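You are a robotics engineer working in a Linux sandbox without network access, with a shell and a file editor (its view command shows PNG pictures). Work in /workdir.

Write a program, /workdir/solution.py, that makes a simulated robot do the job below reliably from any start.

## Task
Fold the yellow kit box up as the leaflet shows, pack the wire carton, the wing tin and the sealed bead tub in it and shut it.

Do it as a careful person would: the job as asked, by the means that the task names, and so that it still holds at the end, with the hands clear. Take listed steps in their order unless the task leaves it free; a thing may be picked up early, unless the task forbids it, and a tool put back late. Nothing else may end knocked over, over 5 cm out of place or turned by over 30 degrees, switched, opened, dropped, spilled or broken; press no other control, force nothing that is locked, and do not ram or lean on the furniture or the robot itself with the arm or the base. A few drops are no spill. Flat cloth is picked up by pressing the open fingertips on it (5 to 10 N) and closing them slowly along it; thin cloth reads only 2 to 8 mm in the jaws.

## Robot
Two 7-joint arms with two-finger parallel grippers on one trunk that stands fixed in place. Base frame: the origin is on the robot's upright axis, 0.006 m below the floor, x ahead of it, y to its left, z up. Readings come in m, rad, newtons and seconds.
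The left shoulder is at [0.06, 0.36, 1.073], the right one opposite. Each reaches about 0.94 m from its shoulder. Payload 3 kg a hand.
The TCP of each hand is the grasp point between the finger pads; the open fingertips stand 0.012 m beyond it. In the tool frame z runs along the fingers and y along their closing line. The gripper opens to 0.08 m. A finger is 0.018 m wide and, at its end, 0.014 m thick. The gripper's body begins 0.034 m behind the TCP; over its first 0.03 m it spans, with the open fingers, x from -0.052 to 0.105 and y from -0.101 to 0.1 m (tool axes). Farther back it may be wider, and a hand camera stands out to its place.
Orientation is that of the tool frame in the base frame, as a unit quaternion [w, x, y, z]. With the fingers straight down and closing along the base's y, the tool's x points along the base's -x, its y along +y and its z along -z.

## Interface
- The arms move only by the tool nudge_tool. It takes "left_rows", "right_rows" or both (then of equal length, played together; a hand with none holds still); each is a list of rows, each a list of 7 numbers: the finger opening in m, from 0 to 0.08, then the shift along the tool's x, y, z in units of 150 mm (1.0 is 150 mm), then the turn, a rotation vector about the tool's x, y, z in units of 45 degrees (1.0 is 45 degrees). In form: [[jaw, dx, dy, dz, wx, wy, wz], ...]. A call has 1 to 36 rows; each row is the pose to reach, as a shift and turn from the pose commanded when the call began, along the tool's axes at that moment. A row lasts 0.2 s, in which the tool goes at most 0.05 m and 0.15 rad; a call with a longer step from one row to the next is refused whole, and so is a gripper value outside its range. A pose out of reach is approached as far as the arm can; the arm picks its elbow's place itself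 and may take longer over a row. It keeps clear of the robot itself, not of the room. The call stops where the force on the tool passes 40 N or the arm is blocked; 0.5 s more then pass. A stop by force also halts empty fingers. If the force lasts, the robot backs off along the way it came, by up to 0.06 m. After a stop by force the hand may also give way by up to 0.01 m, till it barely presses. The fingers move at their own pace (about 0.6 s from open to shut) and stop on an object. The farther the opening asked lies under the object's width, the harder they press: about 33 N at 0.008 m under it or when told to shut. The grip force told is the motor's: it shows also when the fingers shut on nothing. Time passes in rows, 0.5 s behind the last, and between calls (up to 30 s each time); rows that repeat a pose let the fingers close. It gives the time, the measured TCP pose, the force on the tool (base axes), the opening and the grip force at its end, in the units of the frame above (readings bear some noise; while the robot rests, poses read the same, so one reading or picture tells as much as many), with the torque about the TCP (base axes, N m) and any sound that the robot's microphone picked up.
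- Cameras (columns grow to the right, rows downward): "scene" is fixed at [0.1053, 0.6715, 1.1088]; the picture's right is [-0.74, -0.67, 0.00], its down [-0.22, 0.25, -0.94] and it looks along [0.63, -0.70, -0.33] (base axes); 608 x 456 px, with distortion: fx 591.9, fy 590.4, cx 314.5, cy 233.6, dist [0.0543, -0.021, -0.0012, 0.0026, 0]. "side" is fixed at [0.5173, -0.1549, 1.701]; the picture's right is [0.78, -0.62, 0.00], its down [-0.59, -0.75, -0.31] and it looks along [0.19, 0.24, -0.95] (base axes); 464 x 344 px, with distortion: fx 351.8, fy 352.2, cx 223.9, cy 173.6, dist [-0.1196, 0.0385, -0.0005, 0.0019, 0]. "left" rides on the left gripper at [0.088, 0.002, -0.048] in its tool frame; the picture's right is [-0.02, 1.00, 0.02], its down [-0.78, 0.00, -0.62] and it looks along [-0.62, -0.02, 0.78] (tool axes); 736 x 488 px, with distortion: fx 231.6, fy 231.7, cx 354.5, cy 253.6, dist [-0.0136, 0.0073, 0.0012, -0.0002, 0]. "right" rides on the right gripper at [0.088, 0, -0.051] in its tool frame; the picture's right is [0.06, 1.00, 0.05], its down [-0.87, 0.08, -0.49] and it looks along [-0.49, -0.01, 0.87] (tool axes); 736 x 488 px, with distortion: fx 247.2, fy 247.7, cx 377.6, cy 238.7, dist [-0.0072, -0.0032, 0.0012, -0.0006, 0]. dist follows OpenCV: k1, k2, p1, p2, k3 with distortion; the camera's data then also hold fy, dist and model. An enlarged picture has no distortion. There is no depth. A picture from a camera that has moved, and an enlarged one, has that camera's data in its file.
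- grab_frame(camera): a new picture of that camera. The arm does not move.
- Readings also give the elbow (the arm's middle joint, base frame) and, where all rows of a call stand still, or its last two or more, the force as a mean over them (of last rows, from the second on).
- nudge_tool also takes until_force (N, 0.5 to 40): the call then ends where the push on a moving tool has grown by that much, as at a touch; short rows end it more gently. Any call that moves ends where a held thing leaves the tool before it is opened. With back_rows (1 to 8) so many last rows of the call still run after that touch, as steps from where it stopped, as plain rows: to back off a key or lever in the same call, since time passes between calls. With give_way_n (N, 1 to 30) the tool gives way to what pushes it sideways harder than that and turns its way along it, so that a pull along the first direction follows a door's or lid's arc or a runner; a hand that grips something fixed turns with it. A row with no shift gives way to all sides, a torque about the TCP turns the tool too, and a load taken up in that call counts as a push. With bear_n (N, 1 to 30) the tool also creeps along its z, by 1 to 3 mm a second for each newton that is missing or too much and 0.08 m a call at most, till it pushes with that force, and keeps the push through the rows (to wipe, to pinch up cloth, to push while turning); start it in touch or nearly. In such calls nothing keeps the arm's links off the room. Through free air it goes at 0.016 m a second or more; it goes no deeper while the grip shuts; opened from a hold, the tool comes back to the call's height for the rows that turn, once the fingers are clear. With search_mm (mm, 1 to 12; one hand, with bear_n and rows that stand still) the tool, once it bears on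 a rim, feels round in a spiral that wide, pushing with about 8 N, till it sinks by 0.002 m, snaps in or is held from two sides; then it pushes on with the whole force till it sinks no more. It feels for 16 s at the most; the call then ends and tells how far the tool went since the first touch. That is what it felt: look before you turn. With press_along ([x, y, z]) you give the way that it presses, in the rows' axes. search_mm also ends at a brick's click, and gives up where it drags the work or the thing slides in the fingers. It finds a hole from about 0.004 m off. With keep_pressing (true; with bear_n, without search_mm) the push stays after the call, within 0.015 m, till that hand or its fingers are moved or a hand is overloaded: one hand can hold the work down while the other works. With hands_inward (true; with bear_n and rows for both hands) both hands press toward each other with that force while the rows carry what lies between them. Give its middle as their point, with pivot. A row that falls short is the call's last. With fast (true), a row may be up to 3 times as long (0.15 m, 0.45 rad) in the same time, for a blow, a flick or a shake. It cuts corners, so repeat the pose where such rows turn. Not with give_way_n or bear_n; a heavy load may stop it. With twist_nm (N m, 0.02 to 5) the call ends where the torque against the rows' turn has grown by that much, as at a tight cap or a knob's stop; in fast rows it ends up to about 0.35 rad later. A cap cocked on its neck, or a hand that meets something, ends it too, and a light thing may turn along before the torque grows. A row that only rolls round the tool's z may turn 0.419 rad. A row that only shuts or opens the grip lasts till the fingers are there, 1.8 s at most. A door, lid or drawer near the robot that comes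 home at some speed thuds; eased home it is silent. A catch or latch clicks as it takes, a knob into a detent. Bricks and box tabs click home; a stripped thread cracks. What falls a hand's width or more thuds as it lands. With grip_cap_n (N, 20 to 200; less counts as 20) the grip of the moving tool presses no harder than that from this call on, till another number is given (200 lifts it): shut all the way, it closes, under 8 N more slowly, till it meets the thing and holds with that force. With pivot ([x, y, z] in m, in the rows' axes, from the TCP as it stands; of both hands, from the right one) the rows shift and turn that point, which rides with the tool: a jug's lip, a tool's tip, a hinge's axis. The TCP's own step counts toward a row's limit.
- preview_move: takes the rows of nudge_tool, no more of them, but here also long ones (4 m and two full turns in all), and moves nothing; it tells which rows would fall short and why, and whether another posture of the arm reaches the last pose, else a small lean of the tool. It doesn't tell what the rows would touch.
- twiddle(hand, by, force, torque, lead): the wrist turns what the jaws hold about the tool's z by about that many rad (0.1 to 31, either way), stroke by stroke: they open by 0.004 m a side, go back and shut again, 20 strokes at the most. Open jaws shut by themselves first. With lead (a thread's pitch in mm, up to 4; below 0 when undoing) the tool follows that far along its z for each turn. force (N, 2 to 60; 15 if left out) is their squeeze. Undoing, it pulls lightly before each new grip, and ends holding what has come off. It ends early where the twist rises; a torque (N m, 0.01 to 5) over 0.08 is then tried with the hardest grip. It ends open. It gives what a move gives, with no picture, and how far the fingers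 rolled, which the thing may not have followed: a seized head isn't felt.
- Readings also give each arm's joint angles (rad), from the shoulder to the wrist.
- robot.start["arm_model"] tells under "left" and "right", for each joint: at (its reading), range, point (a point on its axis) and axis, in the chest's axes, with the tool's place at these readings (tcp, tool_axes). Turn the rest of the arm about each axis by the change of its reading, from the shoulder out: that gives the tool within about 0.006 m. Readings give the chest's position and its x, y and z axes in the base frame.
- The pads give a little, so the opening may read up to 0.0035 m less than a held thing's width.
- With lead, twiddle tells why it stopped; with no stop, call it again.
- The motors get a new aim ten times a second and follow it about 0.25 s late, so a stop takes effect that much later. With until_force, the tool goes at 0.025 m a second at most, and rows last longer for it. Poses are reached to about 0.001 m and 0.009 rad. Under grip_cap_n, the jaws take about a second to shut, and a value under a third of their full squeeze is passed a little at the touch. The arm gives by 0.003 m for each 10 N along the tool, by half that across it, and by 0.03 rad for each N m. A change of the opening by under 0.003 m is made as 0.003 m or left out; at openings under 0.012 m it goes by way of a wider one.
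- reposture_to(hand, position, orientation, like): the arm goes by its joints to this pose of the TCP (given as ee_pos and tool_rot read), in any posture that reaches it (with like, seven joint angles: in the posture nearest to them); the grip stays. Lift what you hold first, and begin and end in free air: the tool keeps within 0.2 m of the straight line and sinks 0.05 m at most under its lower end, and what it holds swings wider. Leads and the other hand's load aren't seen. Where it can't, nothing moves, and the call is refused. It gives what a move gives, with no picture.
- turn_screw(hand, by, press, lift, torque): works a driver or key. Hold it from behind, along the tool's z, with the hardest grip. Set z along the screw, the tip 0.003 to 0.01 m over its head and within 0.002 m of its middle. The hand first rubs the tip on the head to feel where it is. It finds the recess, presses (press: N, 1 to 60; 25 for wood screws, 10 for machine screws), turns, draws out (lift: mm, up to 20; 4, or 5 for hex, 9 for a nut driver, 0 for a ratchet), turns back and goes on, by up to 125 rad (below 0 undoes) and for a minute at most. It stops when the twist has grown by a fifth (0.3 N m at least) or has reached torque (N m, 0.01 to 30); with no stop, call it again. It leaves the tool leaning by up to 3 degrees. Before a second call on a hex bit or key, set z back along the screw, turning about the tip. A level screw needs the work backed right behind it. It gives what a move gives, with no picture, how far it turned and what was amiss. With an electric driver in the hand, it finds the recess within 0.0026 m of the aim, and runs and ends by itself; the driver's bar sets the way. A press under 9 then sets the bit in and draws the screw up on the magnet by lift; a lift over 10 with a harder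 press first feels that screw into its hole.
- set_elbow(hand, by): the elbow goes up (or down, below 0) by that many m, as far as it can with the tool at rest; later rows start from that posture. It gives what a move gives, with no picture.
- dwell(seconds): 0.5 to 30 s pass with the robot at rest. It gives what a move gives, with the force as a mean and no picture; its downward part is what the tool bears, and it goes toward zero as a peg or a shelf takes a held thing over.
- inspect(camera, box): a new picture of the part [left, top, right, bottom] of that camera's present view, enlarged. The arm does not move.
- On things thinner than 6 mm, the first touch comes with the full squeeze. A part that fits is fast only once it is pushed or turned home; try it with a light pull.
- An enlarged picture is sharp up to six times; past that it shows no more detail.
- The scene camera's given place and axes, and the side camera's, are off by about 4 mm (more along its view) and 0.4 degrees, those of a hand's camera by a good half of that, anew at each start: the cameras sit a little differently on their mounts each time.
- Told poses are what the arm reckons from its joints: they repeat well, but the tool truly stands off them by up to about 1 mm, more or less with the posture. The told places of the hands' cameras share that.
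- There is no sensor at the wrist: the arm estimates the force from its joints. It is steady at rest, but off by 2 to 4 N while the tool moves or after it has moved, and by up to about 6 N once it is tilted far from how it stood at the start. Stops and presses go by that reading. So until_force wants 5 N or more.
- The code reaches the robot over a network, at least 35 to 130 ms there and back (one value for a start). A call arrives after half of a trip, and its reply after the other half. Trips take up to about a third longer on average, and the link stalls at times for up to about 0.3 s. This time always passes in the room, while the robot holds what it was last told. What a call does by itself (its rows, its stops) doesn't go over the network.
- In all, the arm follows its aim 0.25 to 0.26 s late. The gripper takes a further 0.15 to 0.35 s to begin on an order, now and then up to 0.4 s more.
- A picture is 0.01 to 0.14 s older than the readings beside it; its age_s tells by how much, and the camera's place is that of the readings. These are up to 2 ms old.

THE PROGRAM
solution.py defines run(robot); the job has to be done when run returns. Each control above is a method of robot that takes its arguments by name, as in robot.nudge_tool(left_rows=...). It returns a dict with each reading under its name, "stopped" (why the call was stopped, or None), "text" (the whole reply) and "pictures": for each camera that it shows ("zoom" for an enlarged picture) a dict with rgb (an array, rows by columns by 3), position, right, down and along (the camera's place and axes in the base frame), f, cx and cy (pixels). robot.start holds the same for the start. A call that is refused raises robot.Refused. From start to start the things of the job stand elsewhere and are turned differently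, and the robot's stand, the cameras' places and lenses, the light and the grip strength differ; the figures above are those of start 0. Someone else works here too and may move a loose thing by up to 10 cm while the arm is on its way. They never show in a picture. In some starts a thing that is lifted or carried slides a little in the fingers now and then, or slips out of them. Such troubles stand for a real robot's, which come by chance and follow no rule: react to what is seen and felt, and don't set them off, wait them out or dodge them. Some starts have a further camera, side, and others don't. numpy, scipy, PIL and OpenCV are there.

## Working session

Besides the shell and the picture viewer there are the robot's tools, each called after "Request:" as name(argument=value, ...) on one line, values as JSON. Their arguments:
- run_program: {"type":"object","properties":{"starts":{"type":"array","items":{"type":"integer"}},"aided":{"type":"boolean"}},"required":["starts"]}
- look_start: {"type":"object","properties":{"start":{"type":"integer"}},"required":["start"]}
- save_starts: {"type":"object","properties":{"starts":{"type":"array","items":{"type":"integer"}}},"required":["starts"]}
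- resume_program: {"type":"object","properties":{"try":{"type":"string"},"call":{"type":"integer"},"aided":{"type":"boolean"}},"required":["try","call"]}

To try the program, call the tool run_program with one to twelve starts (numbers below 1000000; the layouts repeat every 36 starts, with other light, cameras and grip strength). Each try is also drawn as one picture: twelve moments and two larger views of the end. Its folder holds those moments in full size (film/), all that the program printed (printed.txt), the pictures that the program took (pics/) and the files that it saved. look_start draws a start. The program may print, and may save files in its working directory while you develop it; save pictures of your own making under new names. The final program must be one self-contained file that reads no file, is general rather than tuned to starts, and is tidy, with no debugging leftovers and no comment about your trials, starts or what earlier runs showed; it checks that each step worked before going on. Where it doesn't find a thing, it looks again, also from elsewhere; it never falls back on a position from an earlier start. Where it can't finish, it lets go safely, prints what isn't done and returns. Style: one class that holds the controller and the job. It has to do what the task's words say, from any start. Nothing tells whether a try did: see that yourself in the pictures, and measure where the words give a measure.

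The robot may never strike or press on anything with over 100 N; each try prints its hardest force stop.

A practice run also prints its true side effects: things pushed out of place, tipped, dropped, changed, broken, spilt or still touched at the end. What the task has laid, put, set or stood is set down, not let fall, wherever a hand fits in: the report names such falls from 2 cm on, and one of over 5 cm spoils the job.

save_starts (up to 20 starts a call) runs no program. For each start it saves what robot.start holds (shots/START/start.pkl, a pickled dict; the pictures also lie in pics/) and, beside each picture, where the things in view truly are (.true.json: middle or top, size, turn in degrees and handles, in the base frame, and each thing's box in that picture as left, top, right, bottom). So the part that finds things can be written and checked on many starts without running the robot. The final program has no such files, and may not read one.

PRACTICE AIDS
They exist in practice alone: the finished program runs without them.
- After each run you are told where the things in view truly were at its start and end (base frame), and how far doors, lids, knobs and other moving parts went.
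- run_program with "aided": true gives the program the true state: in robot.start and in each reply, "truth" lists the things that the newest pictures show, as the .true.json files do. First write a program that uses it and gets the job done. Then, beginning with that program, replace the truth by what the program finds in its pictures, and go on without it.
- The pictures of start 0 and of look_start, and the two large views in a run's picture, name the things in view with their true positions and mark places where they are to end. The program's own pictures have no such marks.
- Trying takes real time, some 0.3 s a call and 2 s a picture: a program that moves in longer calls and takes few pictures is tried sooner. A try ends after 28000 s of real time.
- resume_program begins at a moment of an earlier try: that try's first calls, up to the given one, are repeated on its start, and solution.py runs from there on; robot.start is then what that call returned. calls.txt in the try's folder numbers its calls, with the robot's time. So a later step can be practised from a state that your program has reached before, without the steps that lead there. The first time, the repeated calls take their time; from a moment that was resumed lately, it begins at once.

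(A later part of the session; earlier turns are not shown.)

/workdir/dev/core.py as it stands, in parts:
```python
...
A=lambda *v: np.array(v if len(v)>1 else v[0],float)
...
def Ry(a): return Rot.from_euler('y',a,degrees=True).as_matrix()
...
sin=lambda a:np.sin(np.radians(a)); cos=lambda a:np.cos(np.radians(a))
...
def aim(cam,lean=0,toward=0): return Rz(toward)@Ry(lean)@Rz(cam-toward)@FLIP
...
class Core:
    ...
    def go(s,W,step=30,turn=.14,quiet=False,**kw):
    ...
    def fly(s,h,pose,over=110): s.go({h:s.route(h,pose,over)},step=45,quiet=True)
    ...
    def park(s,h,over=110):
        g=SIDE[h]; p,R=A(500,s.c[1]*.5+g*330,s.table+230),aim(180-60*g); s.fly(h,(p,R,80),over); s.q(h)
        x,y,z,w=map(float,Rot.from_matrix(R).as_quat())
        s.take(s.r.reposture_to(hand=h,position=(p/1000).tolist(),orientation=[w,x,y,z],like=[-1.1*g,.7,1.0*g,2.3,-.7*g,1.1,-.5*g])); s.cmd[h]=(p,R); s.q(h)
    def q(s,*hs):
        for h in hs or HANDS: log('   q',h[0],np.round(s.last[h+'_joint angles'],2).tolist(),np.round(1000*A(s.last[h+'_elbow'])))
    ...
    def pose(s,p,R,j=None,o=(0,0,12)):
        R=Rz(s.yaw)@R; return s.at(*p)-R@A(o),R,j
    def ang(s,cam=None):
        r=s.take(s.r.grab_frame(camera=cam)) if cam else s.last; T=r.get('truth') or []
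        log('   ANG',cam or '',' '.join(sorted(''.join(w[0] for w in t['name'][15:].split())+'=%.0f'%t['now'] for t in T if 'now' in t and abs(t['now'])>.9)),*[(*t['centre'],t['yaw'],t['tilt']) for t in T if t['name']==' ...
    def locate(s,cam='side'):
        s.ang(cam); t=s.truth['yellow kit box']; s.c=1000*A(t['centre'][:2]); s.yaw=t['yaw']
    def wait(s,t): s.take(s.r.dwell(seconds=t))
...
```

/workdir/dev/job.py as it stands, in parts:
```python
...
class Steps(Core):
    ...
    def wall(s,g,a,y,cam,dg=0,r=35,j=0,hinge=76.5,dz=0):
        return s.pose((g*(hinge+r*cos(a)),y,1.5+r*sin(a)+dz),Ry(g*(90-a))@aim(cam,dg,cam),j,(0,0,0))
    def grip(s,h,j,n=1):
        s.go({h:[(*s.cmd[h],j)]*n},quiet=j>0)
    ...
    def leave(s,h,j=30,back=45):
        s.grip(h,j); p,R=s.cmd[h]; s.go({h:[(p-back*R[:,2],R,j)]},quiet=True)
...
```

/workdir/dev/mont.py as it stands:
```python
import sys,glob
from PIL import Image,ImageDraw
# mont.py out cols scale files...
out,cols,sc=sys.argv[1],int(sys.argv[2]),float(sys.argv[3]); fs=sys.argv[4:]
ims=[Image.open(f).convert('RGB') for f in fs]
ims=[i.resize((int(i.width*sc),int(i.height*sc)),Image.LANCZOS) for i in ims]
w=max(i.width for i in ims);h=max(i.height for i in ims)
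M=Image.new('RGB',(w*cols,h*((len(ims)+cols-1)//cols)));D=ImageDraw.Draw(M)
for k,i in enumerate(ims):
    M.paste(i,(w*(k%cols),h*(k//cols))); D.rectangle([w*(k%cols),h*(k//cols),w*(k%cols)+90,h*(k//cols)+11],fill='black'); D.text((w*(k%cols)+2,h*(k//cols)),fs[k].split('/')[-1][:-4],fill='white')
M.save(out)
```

```bash
cd /workdir && ls && ls dev && cat dev/core.py
```

```text
dev
pics
runs
shots
solution.py
start0
B
L
V
core.py
e1.py
e2.py
e3.py
e4.py
e5.py
e6.py
e7.py
e8.py
j1.py
j2.py
j3.py
j4.py
job.py
kin.py
lib0.py
m.py
mont.py
rect.py
util.py
import numpy as np
from scipy.spatial.transform import Rotation as Rot
A=lambda *v: np.array(v if len(v)>1 else v[0],float)
np.set_printoptions(precision=1,suppress=True,linewidth=200)
def Rz(a): return Rot.from_euler('z',a,degrees=True).as_matrix()
def Ry(a): return Rot.from_euler('y',a,degrees=True).as_matrix()
def Rx(a): return Rot.from_euler('x',a,degrees=True).as_matrix()
sin=lambda a:np.sin(np.radians(a)); cos=lambda a:np.cos(np.radians(a))
wrap=lambda a,m=0:(a-m+180)%360-180+m
FLIP=np.diag([1.,-1,-1]); UP=A(0,0,1)
HANDS=('left','right'); SIDE={'left':1,'right':-1}; OTHER={'left':'right','right':'left'}
def aim(cam,lean=0,toward=0): return Rz(toward)@Ry(lean)@Rz(cam-toward)@FLIP
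def log(*a):
    with open('log.txt','a') as f: print(*a,file=f)
class Halt(Exception): pass
class Core:
    def __init__(s,robot):
        s.r=robot; s.last=robot.start; s.cmd={}; s.truth={}; s.take(robot.start)
        for h in HANDS: s.cmd[h]=s.meas(h)
        s.jaw={h:(0 if s.last[h+'_finger_force']>8 else min(80,max(0,1000*s.last[h+'_opening']))) for h in HANDS}
        s.table=745.4; s.edge=A(487,80); s.edge_yaw=0.
    def take(s,r):
        if 'left_ee_pos' in r: s.last=r
        for t in r.get('truth',[]) or []: s.truth[t['name']]=t
        return r
    def meas(s,h):
        w,x,y,z=s.last[h+'_tool_rot']; return 1000*A(s.last[h+'_ee_pos']),Rot.from_quat([x,y,z,w]).as_matrix()
    def go(s,W,step=30,turn=.14,quiet=False,**kw):
        P={h:[] for h in W}; cur={h:(*s.cmd[h],s.jaw[h]) for h in W}
        for i in range(len(next(iter(W.values())))):
            k=max(1,*(int(np.ceil(max(np.linalg.norm(W[h][i][0]-cur[h][0])/step,Rot.from_matrix(cur[h][1].T@W[h][i][1]).magnitude()/turn))) for h in W))
            for h in W:
                p,R,j=W[h][i]; p0,R0,j0=cur[h]; rv=Rot.from_matrix(R0.T@R).as_rotvec(); j=j0 if j is None else j
                P[h]+=[(p0+u*(p-p0),R0@Rot.from_rotvec(rv*u).as_matrix(),j) for u in np.arange(1,k+1)/k]; cur[h]=(p,R,j)
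        N=len(next(iter(P.values())))
        for a in range(0,N,36):
            args={}
            for h in W:
                p0,R0=s.cmd[h]
                args[h+'_rows']=[[j/1000,*map(float,R0.T@(p-p0)/150),*map(float,Rot.from_matrix(R0.T@R).as_rotvec()/(np.pi/4))] for p,R,j in P[h][a:a+36]]
            r=s.take(s.r.nudge_tool(**args,**kw)); far='out of reach' in r['text']
            for h in W:
                p,R,j=P[h][min(N,a+36)-1]; s.cmd[h]=(p,R); s.jaw[h]=j; e=s.meas(h)[0]-p
                ex=[l[:200] for l in r['text'].split('\n') if not l.startswith(('left_','right_','chest','time','stop','left joints','right joints'))]
                if not quiet or ex or r['stopped']: log(f" {h[0]} e={e} F={A(r[h+'_contact_force'])} o={r[h+'_opening']*1000:.1f}/{r[h+'_finger_force']:.0f}",(r['stopped'] or '')[:120],*ex)
                if r['stopped'] or far or 'bear_n' in kw: s.cmd[h]=s.meas(h)
            if far or r['stopped'] and 'until_force' not in kw: raise Halt(r['stopped'] or 'reach')
            if r['stopped']: break
        return r
    def split(s,h,R):
        z=-R[:,2]; ax=np.cross(UP,z); n=np.linalg.norm(ax); tilt=ax/max(n,1e-9)*np.arctan2(n,z[2])
        x=Rot.from_rotvec(-tilt).apply(R[:,0]); return tilt,wrap(np.degrees(np.arctan2(x[1],x[0])),180-62*SIDE[h])
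    def check(s,h,path):
        p0,R0=s.cmd[h]
        T=s.r.preview_move(**{h+'_rows':[[.03,*map(float,R0.T@(p-p0)/150),*map(float,Rot.from_matrix(R0.T@R).as_rotvec()/(np.pi/4))] for p,R,j in path]})['text']; s.why=T
        return '.' if 'every row' in T else 'B' if "robot's body" in T else 'S' if 'stretched' in T else 'O' if 'other arm' in T else T.split('joint ')[1][0] if 'joint ' in T else 'x'
    def fly(s,h,pose,over=110): s.go({h:s.route(h,pose,over)},step=45,quiet=True)
    def route(s,h,pose,over=110):
        p,R,j=pose; p0,R0=s.cmd[h]; z=s.table+over
        a,b=A(*p0[:2],max(p0[2],z)),A(*p[:2],max(p[2],z)); (t0,y0),(t1,y1)=s.split(h,R0),s.split(h,R)
        n=int(1+abs(y1-y0)/40+np.linalg.norm(t1-t0)/.7)
        return [(a,R0,None)]+[(a+u*(b-a),Rot.from_rotvec(t0+u*(t1-t0)).as_matrix()@aim(y0+u*(y1-y0)),j) for u in np.arange(1,n+1)/n]+[pose]
    def park(s,h,over=110):
        g=SIDE[h]; p,R=A(500,s.c[1]*.5+g*330,s.table+230),aim(180-60*g); s.fly(h,(p,R,80),over); s.q(h)
        x,y,z,w=map(float,Rot.from_matrix(R).as_quat())
        s.take(s.r.reposture_to(hand=h,position=(p/1000).tolist(),orientation=[w,x,y,z],like=[-1.1*g,.7,1.0*g,2.3,-.7*g,1.1,-.5*g])); s.cmd[h]=(p,R); s.q(h)
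    def q(s,*hs):
        for h in hs or HANDS: log('   q',h[0],np.round(s.last[h+'_joint angles'],2).tolist(),np.round(1000*A(s.last[h+'_elbow'])))
    def at(s,x,y,z=0): return A(*s.c,s.table)+Rz(s.yaw)@A(x,y,z)
    def pose(s,p,R,j=None,o=(0,0,12)):
        R=Rz(s.yaw)@R; return s.at(*p)-R@A(o),R,j
    def ang(s,cam=None):
        r=s.take(s.r.grab_frame(camera=cam)) if cam else s.last; T=r.get('truth') or []
        log('   ANG',cam or '',' '.join(sorted(''.join(w[0] for w in t['name'][15:].split())+'=%.0f'%t['now'] for t in T if 'now' in t and abs(t['now'])>.9)),*[(*t['centre'],t['yaw'],t['tilt']) for t in T if t['name']=='yellow kit box'])
    def locate(s,cam='side'):
        s.ang(cam); t=s.truth['yellow kit box']; s.c=1000*A(t['centre'][:2]); s.yaw=t['yaw']
    def wait(s,t): s.take(s.r.dwell(seconds=t))
def run(robot):
    j=Job(robot)
    try: j.locate(); j.main()
    except Halt as e: log('HALT',e); j.q()
    for c in('scene','side','left','right'): j.ang(c)
```

```bash
cd /workdir && cat dev/job.py && cat dev/B dev/L dev/V dev/m.py
```

```text
ITEMS=('wire carton','wing tin','sealed bead tub')
class Steps(Core):
    def T(s,u,v): return s.edge+Rz(s.edge_yaw)[:2,:2]@A(u,v)
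    def uv(s,p): return Rz(-s.edge_yaw)[:2,:2]@(p[:2]-s.edge)
    def items(s): return [s.uv(1000*A(s.truth[n]['centre'])) for n in ITEMS if n in s.truth]
    def drag(s,h,com,yaw):
        for i in range(10):
            d=com-s.at(0,51)[:2]; a=wrap(yaw-s.yaw)
            if np.linalg.norm(d)<10 and abs(a)<6: return
            ex=Rz(s.yaw)[:2,0]; rho2=190.**2; r=A(-61,132)
            k=np.linalg.solve([rho2/(rho2+r*r),-r/(rho2+r*r)],[d@ex,np.radians(a)])
            n=int(np.argmax(abs(k)))
            if k[0]*k[1]<0 and abs(k).min()>12 and k[n]*(d@ex)<.5*abs(k[n])*min(abs(k[n]),80): n=1-n
            d=(d+(k[n]-d@ex)*ex)/.9; d*=min(1,90/np.linalg.norm(d)); log('drag',n,k,d)
            c0=s.at(0,51+r[n])[:2]-d*.3
            P=lambda u,z:(A(*(c0+u*d),s.table+z+12),aim(130),0)
            s.fly(h,P(0,12),35); s.go({h:[P(0,7),P(0,4.5),P(0,2.5),P(0,.5),P(0,.5),P(1,.5),P(1,.5),P(1,20)]},step=15,quiet=True); s.locate(None)
    def wall(s,g,a,y,cam,dg=0,r=35,j=0,hinge=76.5,dz=0):
        return s.pose((g*(hinge+r*cos(a)),y,1.5+r*sin(a)+dz),Ry(g*(90-a))@aim(cam,dg,cam),j,(0,0,0))
    def grip(s,h,j,n=1):
        s.go({h:[(*s.cmd[h],j)]*n},quiet=j>0)
    def carry(s,h,stops):
        p,R=s.cmd[h]; p=Rz(-s.yaw)@(p-s.at(0,0)); R=Rz(-s.yaw)@R; path=[]
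        for com,yaw in stops:
            c0,y0=s.at(0,51)[:2],s.yaw; n=int(abs(yaw-y0)/5)+1
            for u in np.arange(1,n+1)/n:
                s.yaw=y0+u*(yaw-y0); s.c=c0+u*(com-c0)-51*Rz(s.yaw)[:2,1]; path.append(s.pose(p+2*UP,R,None,(0,0,0)))
        s.go({h:path+[s.pose(p,R,None,(0,0,0))]},step=15)
    def leave(s,h,j=30,back=45):
        s.grip(h,j); p,R=s.cmd[h]; s.go({h:[(p-back*R[:,2],R,j)]},quiet=True)
    def sides(s):
        s.park('right'); it=s.items()
        vr=max(v+np.sqrt(max(0,280**2-(u-55)**2)) for u,v in it); vF=max(max(v for u,v in it)+185,s.uv(A(500,20))[1])
        com=s.T(55,vr); al=np.degrees(np.arctan2(com[1]-360,com[0]-170))
        s.drag('left',com,np.clip(s.yaw,min(al+35,32),35)); s.locate()
        s.fly('left',s.wall(-1,15,42,90,r=68,j=40,dz=-8)); s.go({'left':[s.wall(-1,15,42,90,j=40)]}); s.grip('left',0)
        s.go({'left':[s.wall(-1,a,42,90) for a in np.linspace(15,121,16)]}); s.ang('scene'); s.wait(15)
        s.go({'left':[s.wall(-1,a,42,90) for a in np.linspace(121,78,7)]})
        s.carry('left',[(com,s.edge_yaw-90),(s.T(51,vF),s.edge_yaw-90)]); s.leave('left'); s.park('left'); s.locate()
        W=lambda a,**k:s.wall(1,a,k.pop('y',-50),-90,22,**k)
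        s.fly('right',W(5,r=70,j=30,y=-64,dz=-3)); s.go({'right':[W(5,j=30)]}); s.grip('right',0)
        s.go({'right':[W(a) for a in np.linspace(5,119,17)]}); s.ang('scene'); s.wait(15)
        s.go({'right':[W(a) for a in np.linspace(119,75,7)]}); s.leave('right'); s.locate()
    def ears(s):
        for g,h in((-1,'left'),(1,'right')):
            o=OTHER[h]
            s.fly(o,s.wall(-g,76,0,-90 if g<0 else 90,r=75,j=36)); s.go({o:[s.wall(-g,76,0,-90 if g<0 else 90,j=36)]},quiet=True); s.grip(o,0)
            M=Ry(g*18)
            for f in(1,-1):
                def P(e,z=28,off=0):
                    n=off+2.5+9*abs(cos(e))+15*abs(sin(e))
                    return s.pose(A(g*76.5,f*68.5,1.5)+M@A(-g*(30*sin(e)-n*cos(e)+min(e,14)*cos(e)),f*(30*cos(e)+n*sin(e)),z),M@aim(90-90*g),0)
                s.fly(h,P(0,70,10),85); s.go({h:[P(0,28,10)]+[P(e) for e in range(10,141,10)]},step=12); s.ang(h); s.q(); s.wait(10)
                s.go({h:[P(e) for e in range(130,59,-14)]+[P(60,70)]},quiet=True); s.ang()
            s.park(h); s.leave(o); s.locate()
        s.park('left'); s.locate()
#!/bin/bash
cd /workdir; printf "class Job(Steps):\n    def main(s): $1\n" > dev/m.py; cat dev/core.py dev/job.py dev/m.py > solution.py
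#!/bin/bash
cd /workdir; d=$(ls -d runs/* | tail -1); echo $d $(date +%T); cut -c1-${2:-260} $d/log.txt | tail -${1:-80}
#!/bin/bash
cd /workdir; d=${2:-$(ls -d runs/* | tail -1)}; python3 dev/mont.py pics/m.png 2 ${3:-0.9} $(ls $d/pics/*.png | tail -${1:-4})
class Job(Steps):
    def main(s): s.park('left'); s.park('right'); s.ears()
```

```bash
cd /workdir && ls runs | tail -5 && ls runs/028*/ runs/028*/pics runs/028*/film && dev/L 100 200
```

```text
024_start16
025_start16
026_start16
027_start16
028_start16
runs/028_start16/:
calls.txt
film
film.png
log.txt
pics
printed.txt
solution.py

runs/028_start16/film:
00_0s.png
01_11s.png
02_30s.png
03_53s.png
04_66s.png
05_88s.png
06_106s.png
07_126s.png
08_146s.png
09_165s.png
10_214s.png
11_215s.png

runs/028_start16/pics:
043_side.json
043_side.png
057_left.json
057_left.png
064_left.json
064_left.png
073_side.json
073_side.png
080_right.json
080_right.png
086_right.json
086_right.png
094_side.json
094_side.png
098_side.json
098_side.png
099_scene.json
099_scene.png
100_side.json
100_side.png
101_left.json
101_left.png
102_right.json
102_right.png
runs/028_start16 10:13:11
   ANG side ls=71 rs=70 (0.487, 0.049, 0.747, -90.0, 0)
   q l [-2.13, 0.33, 2.13, 2.53, -0.38, 0.83, -0.75] [  87.  449. 1386.]
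   q l [-0.25, -0.19, 0.27, 2.54, 0.06, 0.78, -1.08] [  84.  344. 1398.]
   q r [2.28, 0.3, -2.16, 2.52, 0.35, 0.82, -1.18] [  79. -277. 1388.]
   q r [1.14, -0.32, -1.03, 2.52, -0.38, 0.83, -0.64] [  99. -444. 1386.]
 r e=[0.  0.1 0.4] F=[-1.   0.2  2.1] o=2.7/42 
 l e=[3.4 2.  2.1] F=[8.5 4.6 1.1] o=0.0/29 
   ANG left bw=-4 lbe=86 ls=92 rs=81 (0.473, 0.047, 0.75, -84.0, 6)
   q l [-0.12, 0.55, 0.52, 2.3, 0.15, 0.25, -1.4] [ 289.  345. 1306.]
   q r [1.24, 0.59, -0.55, 2.23, 1.17, 0.51, -0.3] [ 176. -151. 1296.]
   ANG  bw=-3 lbe=50 ls=71 rs=76 (0.486, 0.049, 0.747, -91.0, 4)
 l e=[-3.6  2.9 -0.3] F=[-9.6 10.1  2.2] o=0.0/29 
   ANG left bw=-5 fw=-11 lbe=50 lfe=63 ls=97 rlw=1 rs=82 (0.505, 0.04, 0.752, -100.0, 6)
   q l [-0.13, 0.39, 0.68, 2.63, 0.54, 0.06, -1.61] [ 246.  332. 1340.]
   q r [1.24, 0.6, -0.56, 2.23, 1.18, 0.49, -0.26] [ 177. -151. 1295.]
   ANG  bw=-3 fw=-2 lbe=49 lfe=36 ls=69 rlw=1 rs=75 (0.487, 0.05, 0.747, -91.0, 5)
   q l [-1.03, -0.35, 1.04, 2.53, 0.41, 0.84, -1.34] [  85.  264. 1384.]
   q l [-0.24, -0.19, 0.25, 2.55, 0.07, 0.77, -1.09] [  84.  345. 1398.]
   ANG side bw=-1 fw=-2 lbe=49 lfe=36 ls=69 rlw=1 rs=70 (0.487, 0.049, 0.747, -91.0, 2)
 l e=[-0.2  0.   0.9] F=[ 1.7 -1.7  2. ] o=2.7/42 
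 r e=[ 6.5 -6.2  2.6] F=[  8.7 -12.8   1.7] o=0.0/33 
   ANG right bw=-11 fw=-1 l=6 lbe=49 lfe=36 ls=80 rbe=27 rlw=1 rs=115 (0.474, 0.055, 0.749, -99.0, 5)
   q l [0.07, 0.44, 0.38, 2.48, 0.31, 0.17, -3.08] [ 260.  316. 1328.]
   q r [0.96, 0.61, -0.36, 2.07, 1.03, 0.5, -1.78] [ 223. -177. 1289.]
   ANG  bw=-3 fw=-1 l=-1 lbe=49 lfe=36 ls=76 rbe=12 rlw=1 rs=70 (0.49, 0.049, 0.746, -90.0, 5)
 r e=[-3.3 -3.4 -1. ] F=[-12.5 -12.1   2.2] o=0.0/32 
   ANG right bw=-4 fw=-12 lbe=49 lfe=36 llw=1 ls=84 rbe=9 rfe=21 rs=123 (0.513, 0.057, 0.756, -77.0, 8)
   q l [0.07, 0.44, 0.37, 2.47, 0.33, 0.17, -3.04] [ 261.  315. 1326.]
   q r [0.87, 0.41, -0.06, 2.39, 1.13, 0.26, -1.82] [ 194. -208. 1329.]
   ANG  bw=-3 fw=-2 lbe=49 lfe=36 llw=1 ls=76 rbe=9 rfe=10 rs=72 (0.493, 0.048, 0.746, -89.0, 6)
   q r [0.51, -0.18, -0.39, 2.54, -0.09, 0.78, -0.86] [  90. -379. 1398.]
   q r [1.14, -0.32, -1.02, 2.52, -0.37, 0.82, -0.65] [  99. -443. 1386.]
   ANG side fw=-2 lbe=49 lfe=36 llw=1 ls=72 rbe=9 rfe=10 rs=72 (0.493, 0.049, 0.747, -89.0, 1)
   q l [-0.24, -0.19, 0.25, 2.55, 0.06, 0.78, -1.08] [  84.  345. 1398.]
   q l [-0.24, -0.19, 0.25, 2.55, 0.06, 0.78, -1.08] [  84.  345. 1398.]
   ANG side lbe=49 lfe=36 ls=72 (0.493, 0.049, 0.747, -89.0, 1)
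   ANG scene lbe=49 lfe=36 ls=72 (0.493, 0.049, 0.747, -89.0, 1)
   ANG side lbe=49 lfe=36 ls=72 (0.493, 0.049, 0.747, -89.0, 1)
   ANG left lbe=49 lfe=36 ls=72 (0.493, 0.049, 0.747, -89.0, 1)
   ANG right lbe=49 lfe=36 ls=72 (0.493, 0.049, 0.747, -89.0, 1)
```

View /workdir/start0/pics/000_side.png

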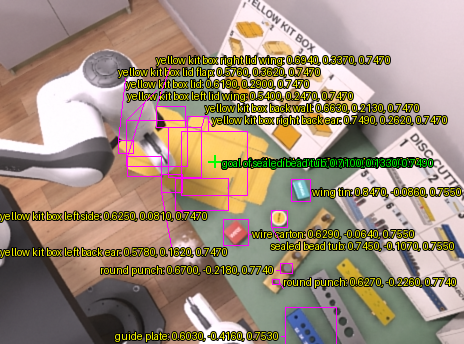

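```bash
cd /workdir && d=runs/028_start16 && python3 dev/mont.py pics/m.png 2 0.9 $d/pics/057_left.png $d/pics/064_left.png $d/pics/080_right.png $d/pics/086_right.png
```

```text
(no output)
```

View /workdir/pics/m.png

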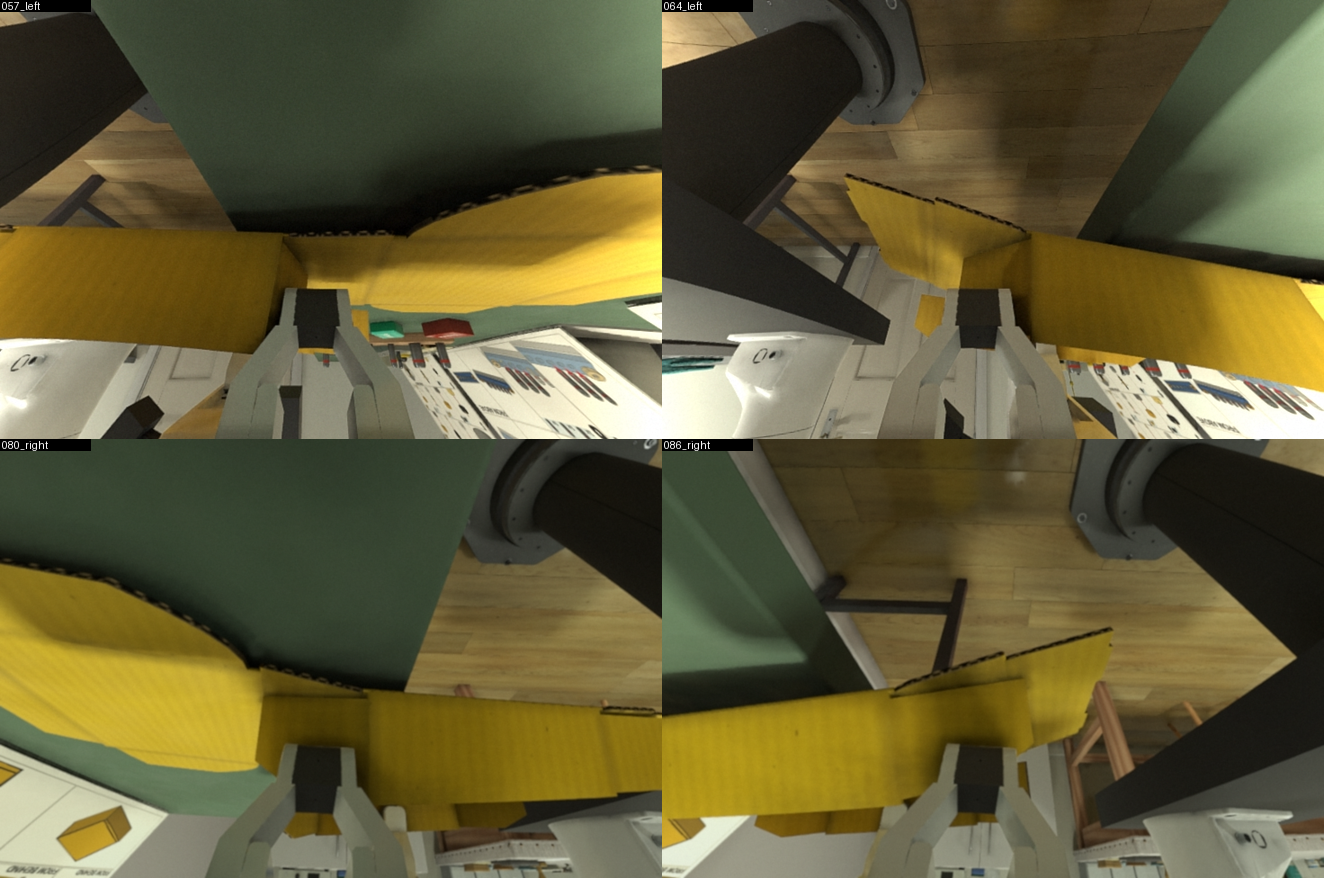

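```bash
cd /workdir && python3 - <<'E'
t=open('dev/job.py').read()
t=t[:t.index('    def ears(s):')]+'''    def hold(s,h,y=45,a=76):
        g=-SIDE[h]; s.fly(h,s.wall(g,a,y,90,r=75,j=36)); s.go({h:[s.wall(g,a,y,90,j=36,r=30)]},quiet=True); s.grip(h,0)
    def ears(s):
        for g,h in((-1,'left'),(1,'right')):
            o=OTHER[h]; s.hold(o,0 if g<0 else 42)
            M=Ry(g*18)
            for f in(1,-1):
                P=lambda u,v,z=18:s.pose(A(g*76.5,f*68.5,1.5)+M@A(-g*u,f*v,z),M@aim(90-90*g),0)
                s.fly(h,P(-22,50,65),85); s.go({h:[P(-22,50),P(14,48),P(28,34),P(36,18),P(38,3)]},step=12); s.ang(h); s.q(); s.wait(8)
                s.go({h:[P(38,36),P(38,36,60)]},quiet=True); s.ang()
            if g<0: s.leave(o); s.park(o); s.locate()
    def front(s):
        h,g='right',1
        def P(y,z,l,j=36,x=50): return s.pose((g*x,y-14-j/2,z),Ry(g*l)@aim(90+90*g),j)
        arc=lambda a,l,**k:P(-73.7-82*cos(a),-10+82*sin(a)+(80-l)*.2,l,**k)
        s.fly(h,arc(-8,80,x=100)); s.go({h:[arc(-8,80)]+[arc(a,80) for a in range(0,61,10)]},step=15); s.ang('scene'); s.q()
        s.go({h:[arc(70,63),arc(80,46),arc(92,30)]},step=15); s.ang('scene'); s.q()
        s.go({h:[P(-69+33*sin(a),52+33*cos(a)+4,30) for a in range(20,91,10)]+[P(-27,54,30)]},step=8); s.ang('scene'); s.q()
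        s.go({h:[P(-27,42,25)]},step=5); s.ang('scene')
        s.leave('left'); s.park('left'); s.ang('scene')
        s.go({h:[P(-27,35,0,x=42),P(-26,20,0,x=42)]},step=5); s.ang('scene')
        s.go({h:[P(-60+j,z,0,j,x=42) for j,z in((30,18),(26,16),(22,15),(18,14),(14,14),(10,14))]},step=5); s.ang(h)
        s.grip(h,0,4); s.ang(h); s.leave(h,30,60); s.locate()
'''
open('dev/job.py','w').write(t)
E
dev/B "s.park('left'); s.park('right'); s.ears(); s.front()"
```

```text
(no output)
```

Request:
resume_program(try="027_start16", call=30, aided=true)

```text
start 16: the program ran to its end; ended at 206 s after 48 calls; force stops 1, the hardest at 41 N; side effects: kit box roll is still touched; kit box inner is still touched; kit box left side is still touched; picture: runs/029_start16/film.png
truly, at the start (base frame, m): yellow kit box middle [0.682, 0.075, 0.747], turned -1.0 degrees; wire carton middle [0.741, -0.137, 0.754], turned 63.0 degrees; yellow kit box inside top [0.682, 0.077, 0.749], turned -1.0 degrees; wing tin middle [0.661, -0.159, 0.754], turned 122.0 degrees; sealed bead tub middle [0.562, -0.139, 0.756], turned 136.0 degrees; round punch middle [0.571, -0.302, 0.774], turned -73.0 degrees; round punch middle [0.612, -0.29, 0.774], turned -73.0 degrees; round punch middle [0.654, -0.277, 0.774], turned -73.0 degrees; yellow kit box left back ear middle [0.585, 0.171, 0.747], turned to 0.0 degrees (shut 90.0, open 0.0); yellow kit box left lid wing middle [0.597, 0.263, 0.747], turned to 0.0 degrees (shut 90.0, open 0.0); round punch middle [0.695, -0.265, 0.774], turned -73.0 degrees; guide plate middle [0.609, -0.454, 0.753], turned -91.0 degrees; punch stand middle [0.674, -0.271, 0.753], turned -73.0 degrees; round punch middle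 [0.736, -0.253, 0.774], turned -73.0 degrees; cutter die middle [0.721, -0.437, 0.771], turned -97.0 degrees; yellow kit box left side middle [0.582, 0.077, 0.747], turned to -0.0 degrees (shut 90.0, open 0.0)
truly, at the end (base frame, m): yellow kit box middle [0.512, 0.059, 0.748], turned -82.0 degrees; wire carton middle [0.741, -0.137, 0.754], turned 63.0 degrees; yellow kit box inside top [0.514, 0.06, 0.749], turned -82.0 degrees; wing tin middle [0.661, -0.159, 0.754], turned 122.0 degrees; sealed bead tub middle [0.562, -0.139, 0.756], turned 136.0 degrees; yellow kit box left side middle [0.499, 0.14, 0.769], turned to 77.2 degrees (shut 90.0, open 0.0); yellow kit box left back ear middle [0.578, 0.128, 0.779], turned to 68.9 degrees (shut 90.0, open 0.0); yellow kit box right front ear middle [0.462, -0.011, 0.776], turned to 111.1 degrees (shut 90.0, open 0.0); yellow kit box wall top middle [0.447, 0.05, 0.792], turned to 17.7 degrees (shut 90.0, open 0.0); yellow kit box inner wall middle [0.457, 0.051, 0.815], turned to 1.1 degrees (shut 90.0, open 0.0); yellow kit box front wall middle [0.443, 0.049, 0.766], turned to 98.8 degrees (shut 90.0, open 0.0); yellow kit box left front ear middle [0.456, 0.117, 0.77], turned to 144.5 degrees (shut 90.0, open 0.0); yellow kit box back wall middle [0.605, 0.073, 0.753], turned to -1.4 degrees (shut 90.0, open 0.0); yellow kit box right side middle [0.523, -0.026, 0.769], turned to 64.7 degrees (shut 90.0, open 0.0); yellow kit box left lid wing middle [0.683, 0.175, 0.755], turned to 1.2 degrees (shut 90.0, open 0.0); yellow kit box right back ear middle [0.596, 0.007, 0.783], turned to 70.1 degrees (shut 90.0, open 0.0)
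truly, parts that move: yellow kit box left back ear turns from 90 (shut) to 0 (open) degrees: 0 at the start, 0 to 118.7 on the way, 68.9 at the end; yellow kit box left lid wing turns from 90 (shut) to 0 (open) degrees: 0 at the start, 0 to 1.2 on the way, 1.2 at the end; yellow kit box left side turns from 90 (shut) to 0 (open) degrees: -0 at the start, -0 to 89.8 on the way, 77.2 at the end; yellow kit box right front ear turns from 90 (shut) to 0 (open) degrees: 0.1 at the start, 0.1 to 118 on the way, 111.1 at the end; yellow kit box right side turns from 90 (shut) to 0 (open) degrees: 69.9 at the start, 64.7 to 82.8 on the way, 64.7 at the end; yellow kit box front wall turns from 90 (shut) to 0 (open) degrees: 0.1 at the start, 0 to 98.8 on the way, 98.8 at the end; yellow kit box wall top turns from 90 (shut) to 0 (open) degrees: -0 at the start, -0 to 17.7 on the way, 17.7 at the end; yellow kit box inner wall turns from 90 (shut) to 0 (open) degrees: -0 at the start, -0.5 to 4.8 on the way, 1.1 at the end
```

```bash
cd /workdir && dev/L 100 220 | grep -v '^   q'
```

```text
runs/029_start16 10:18:16
   ANG side ls=71 rs=70 (0.487, 0.049, 0.747, -90.0, 0)
 r e=[-0.2 -0.6  0.2] F=[-1.5 -0.6  2. ] o=2.7/42 
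 l e=[ 0.1 -0.1  0.5] F=[2.6 0.  1.6] o=0.0/29 
   ANG left bw=-1 lbe=118 ls=81 rs=76 (0.486, 0.049, 0.747, -90.0, 1)
   ANG  bw=-1 lbe=69 ls=72 rs=76 (0.487, 0.049, 0.747, -90.0, 1)
 l e=[ 0.4 -0.4  0.4] F=[-1.6 -0.7  1.7] o=0.0/30 
   ANG left lbe=69 lfe=120 ls=83 rs=76 (0.488, 0.049, 0.747, -91.0, 1)
   ANG  bw=-1 lbe=69 lfe=70 ls=72 rs=76 (0.487, 0.049, 0.747, -90.0, 1)
   ANG side bw=-1 lbe=69 lfe=70 ls=72 rs=70 (0.487, 0.049, 0.747, -90.0, 1)
 l e=[-0.2  0.6 -0.6] F=[ 1.3 -0.8 -0.1] o=2.7/42 
 r e=[-0.2  0.4  0.7] F=[-0.5 -0.6  2.3] o=0.0/33 
   ANG right lbe=69 lfe=70 ls=76 rbe=120 rs=81 (0.486, 0.049, 0.747, -90.0, 1)
   ANG  lbe=69 lfe=70 ls=76 rbe=70 rs=70 (0.487, 0.049, 0.747, -90.0, 0)
 r e=[ 0.1 -0.2  0.7] F=[-2.7 -0.3  0.5] o=0.0/32 
   ANG right lbe=69 lfe=70 ls=76 rbe=70 rfe=118 rs=83 (0.488, 0.049, 0.747, -89.0, 1)
   ANG  lbe=69 lfe=70 ls=76 rbe=70 rfe=69 rs=70 (0.487, 0.049, 0.747, -90.0, 0)
 r e=[-0.9 -0.4  0. ] F=[-3.1  0.8 -0.5] o=35.7/0 
   ANG scene bw=2 fw=43 iw=5 lbe=69 lfe=81 llw=1 ls=84 rbe=70 rfe=68 rs=70 wt=7 (0.489, 0.05, 0.76, -89.0, 9)
 r e=[-0.1 -0.5  1.9] F=[-4.1 -3.3  1.9] o=35.7/0 
   ANG scene bw=3 fw=90 lbe=69 lfe=90 llw=1 ls=90 rbe=70 rfe=90 rs=65 (0.489, 0.053, 0.765, -89.0, 14)
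 r e=[ -2.8 -11.3   2.1] F=[-21.7 -26.9  10.7] o=33.7/0 
   ANG scene fw=93 iw=1 lbe=69 lfe=156 llw=1 ls=89 rbe=70 rfe=98 rs=65 wt=16 (0.512, 0.062, 0.75, -79.0, 2)
 r e=[ -3.1 -11.9   9.3] F=[-6.1 -2.3  1.9] o=35.4/0 stopped in row 3 (right hand): the force on the tool passed its limit at 41 N (the readings are from after the stop); th
HALT stopped in row 3 (right hand): the force on the tool passed its limit at 41 N (the readings are from after the stop); the commanded pose is now the measured one
   ANG scene bw=-1 fw=99 iw=1 lbe=69 lfe=144 llw=1 ls=77 rbe=70 rfe=111 rs=65 wt=18 (0.512, 0.059, 0.748, -81.0, 3)
   ANG side bw=-1 fw=99 iw=1 lbe=69 lfe=144 llw=1 ls=77 rbe=70 rfe=111 rs=65 wt=18 (0.512, 0.059, 0.748, -81.0, 3)
   ANG left bw=-1 fw=99 iw=1 lbe=69 lfe=144 llw=1 ls=77 rbe=70 rfe=111 rs=65 wt=18 (0.512, 0.059, 0.748, -82.0, 3)
   ANG right bw=-1 fw=99 iw=1 lbe=69 lfe=144 llw=1 ls=77 rbe=70 rfe=111 rs=65 wt=18 (0.512, 0.059, 0.748, -82.0, 3)
```

```bash
cd /workdir && d=runs/029_start16 && ls $d/pics | grep png | tr '\n' ' ' && tail -16 $d/calls.txt | cut -c1-80 && python3 dev/mont.py pics/m.png 2 0.9 $(ls $d/pics/*scene.png | tail -4 | head -3) $(ls $d/pics/*right.png | tail -1)
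```

```text
044_side.png 057_left.png 064_left.png 073_side.png 080_right.png 086_right.png 093_scene.png 095_scene.png 097_scene.png 099_scene.png 100_side.png 101_left.png 102_right.png 63 178.7 s nudge_tool
64 178.8 s grab_frame
65 187.4 s dwell
66 188.9 s nudge_tool
67 195.9 s nudge_tool
68 198.7 s nudge_tool
69 198.8 s grab_frame
70 201.0 s nudge_tool
71 201.2 s grab_frame
72 204.0 s nudge_tool
73 204.1 s grab_frame
74 205.5 s nudge_tool
75 205.6 s grab_frame
76 205.7 s grab_frame
77 205.8 s grab_frame
78 206.0 s grab_frame
```

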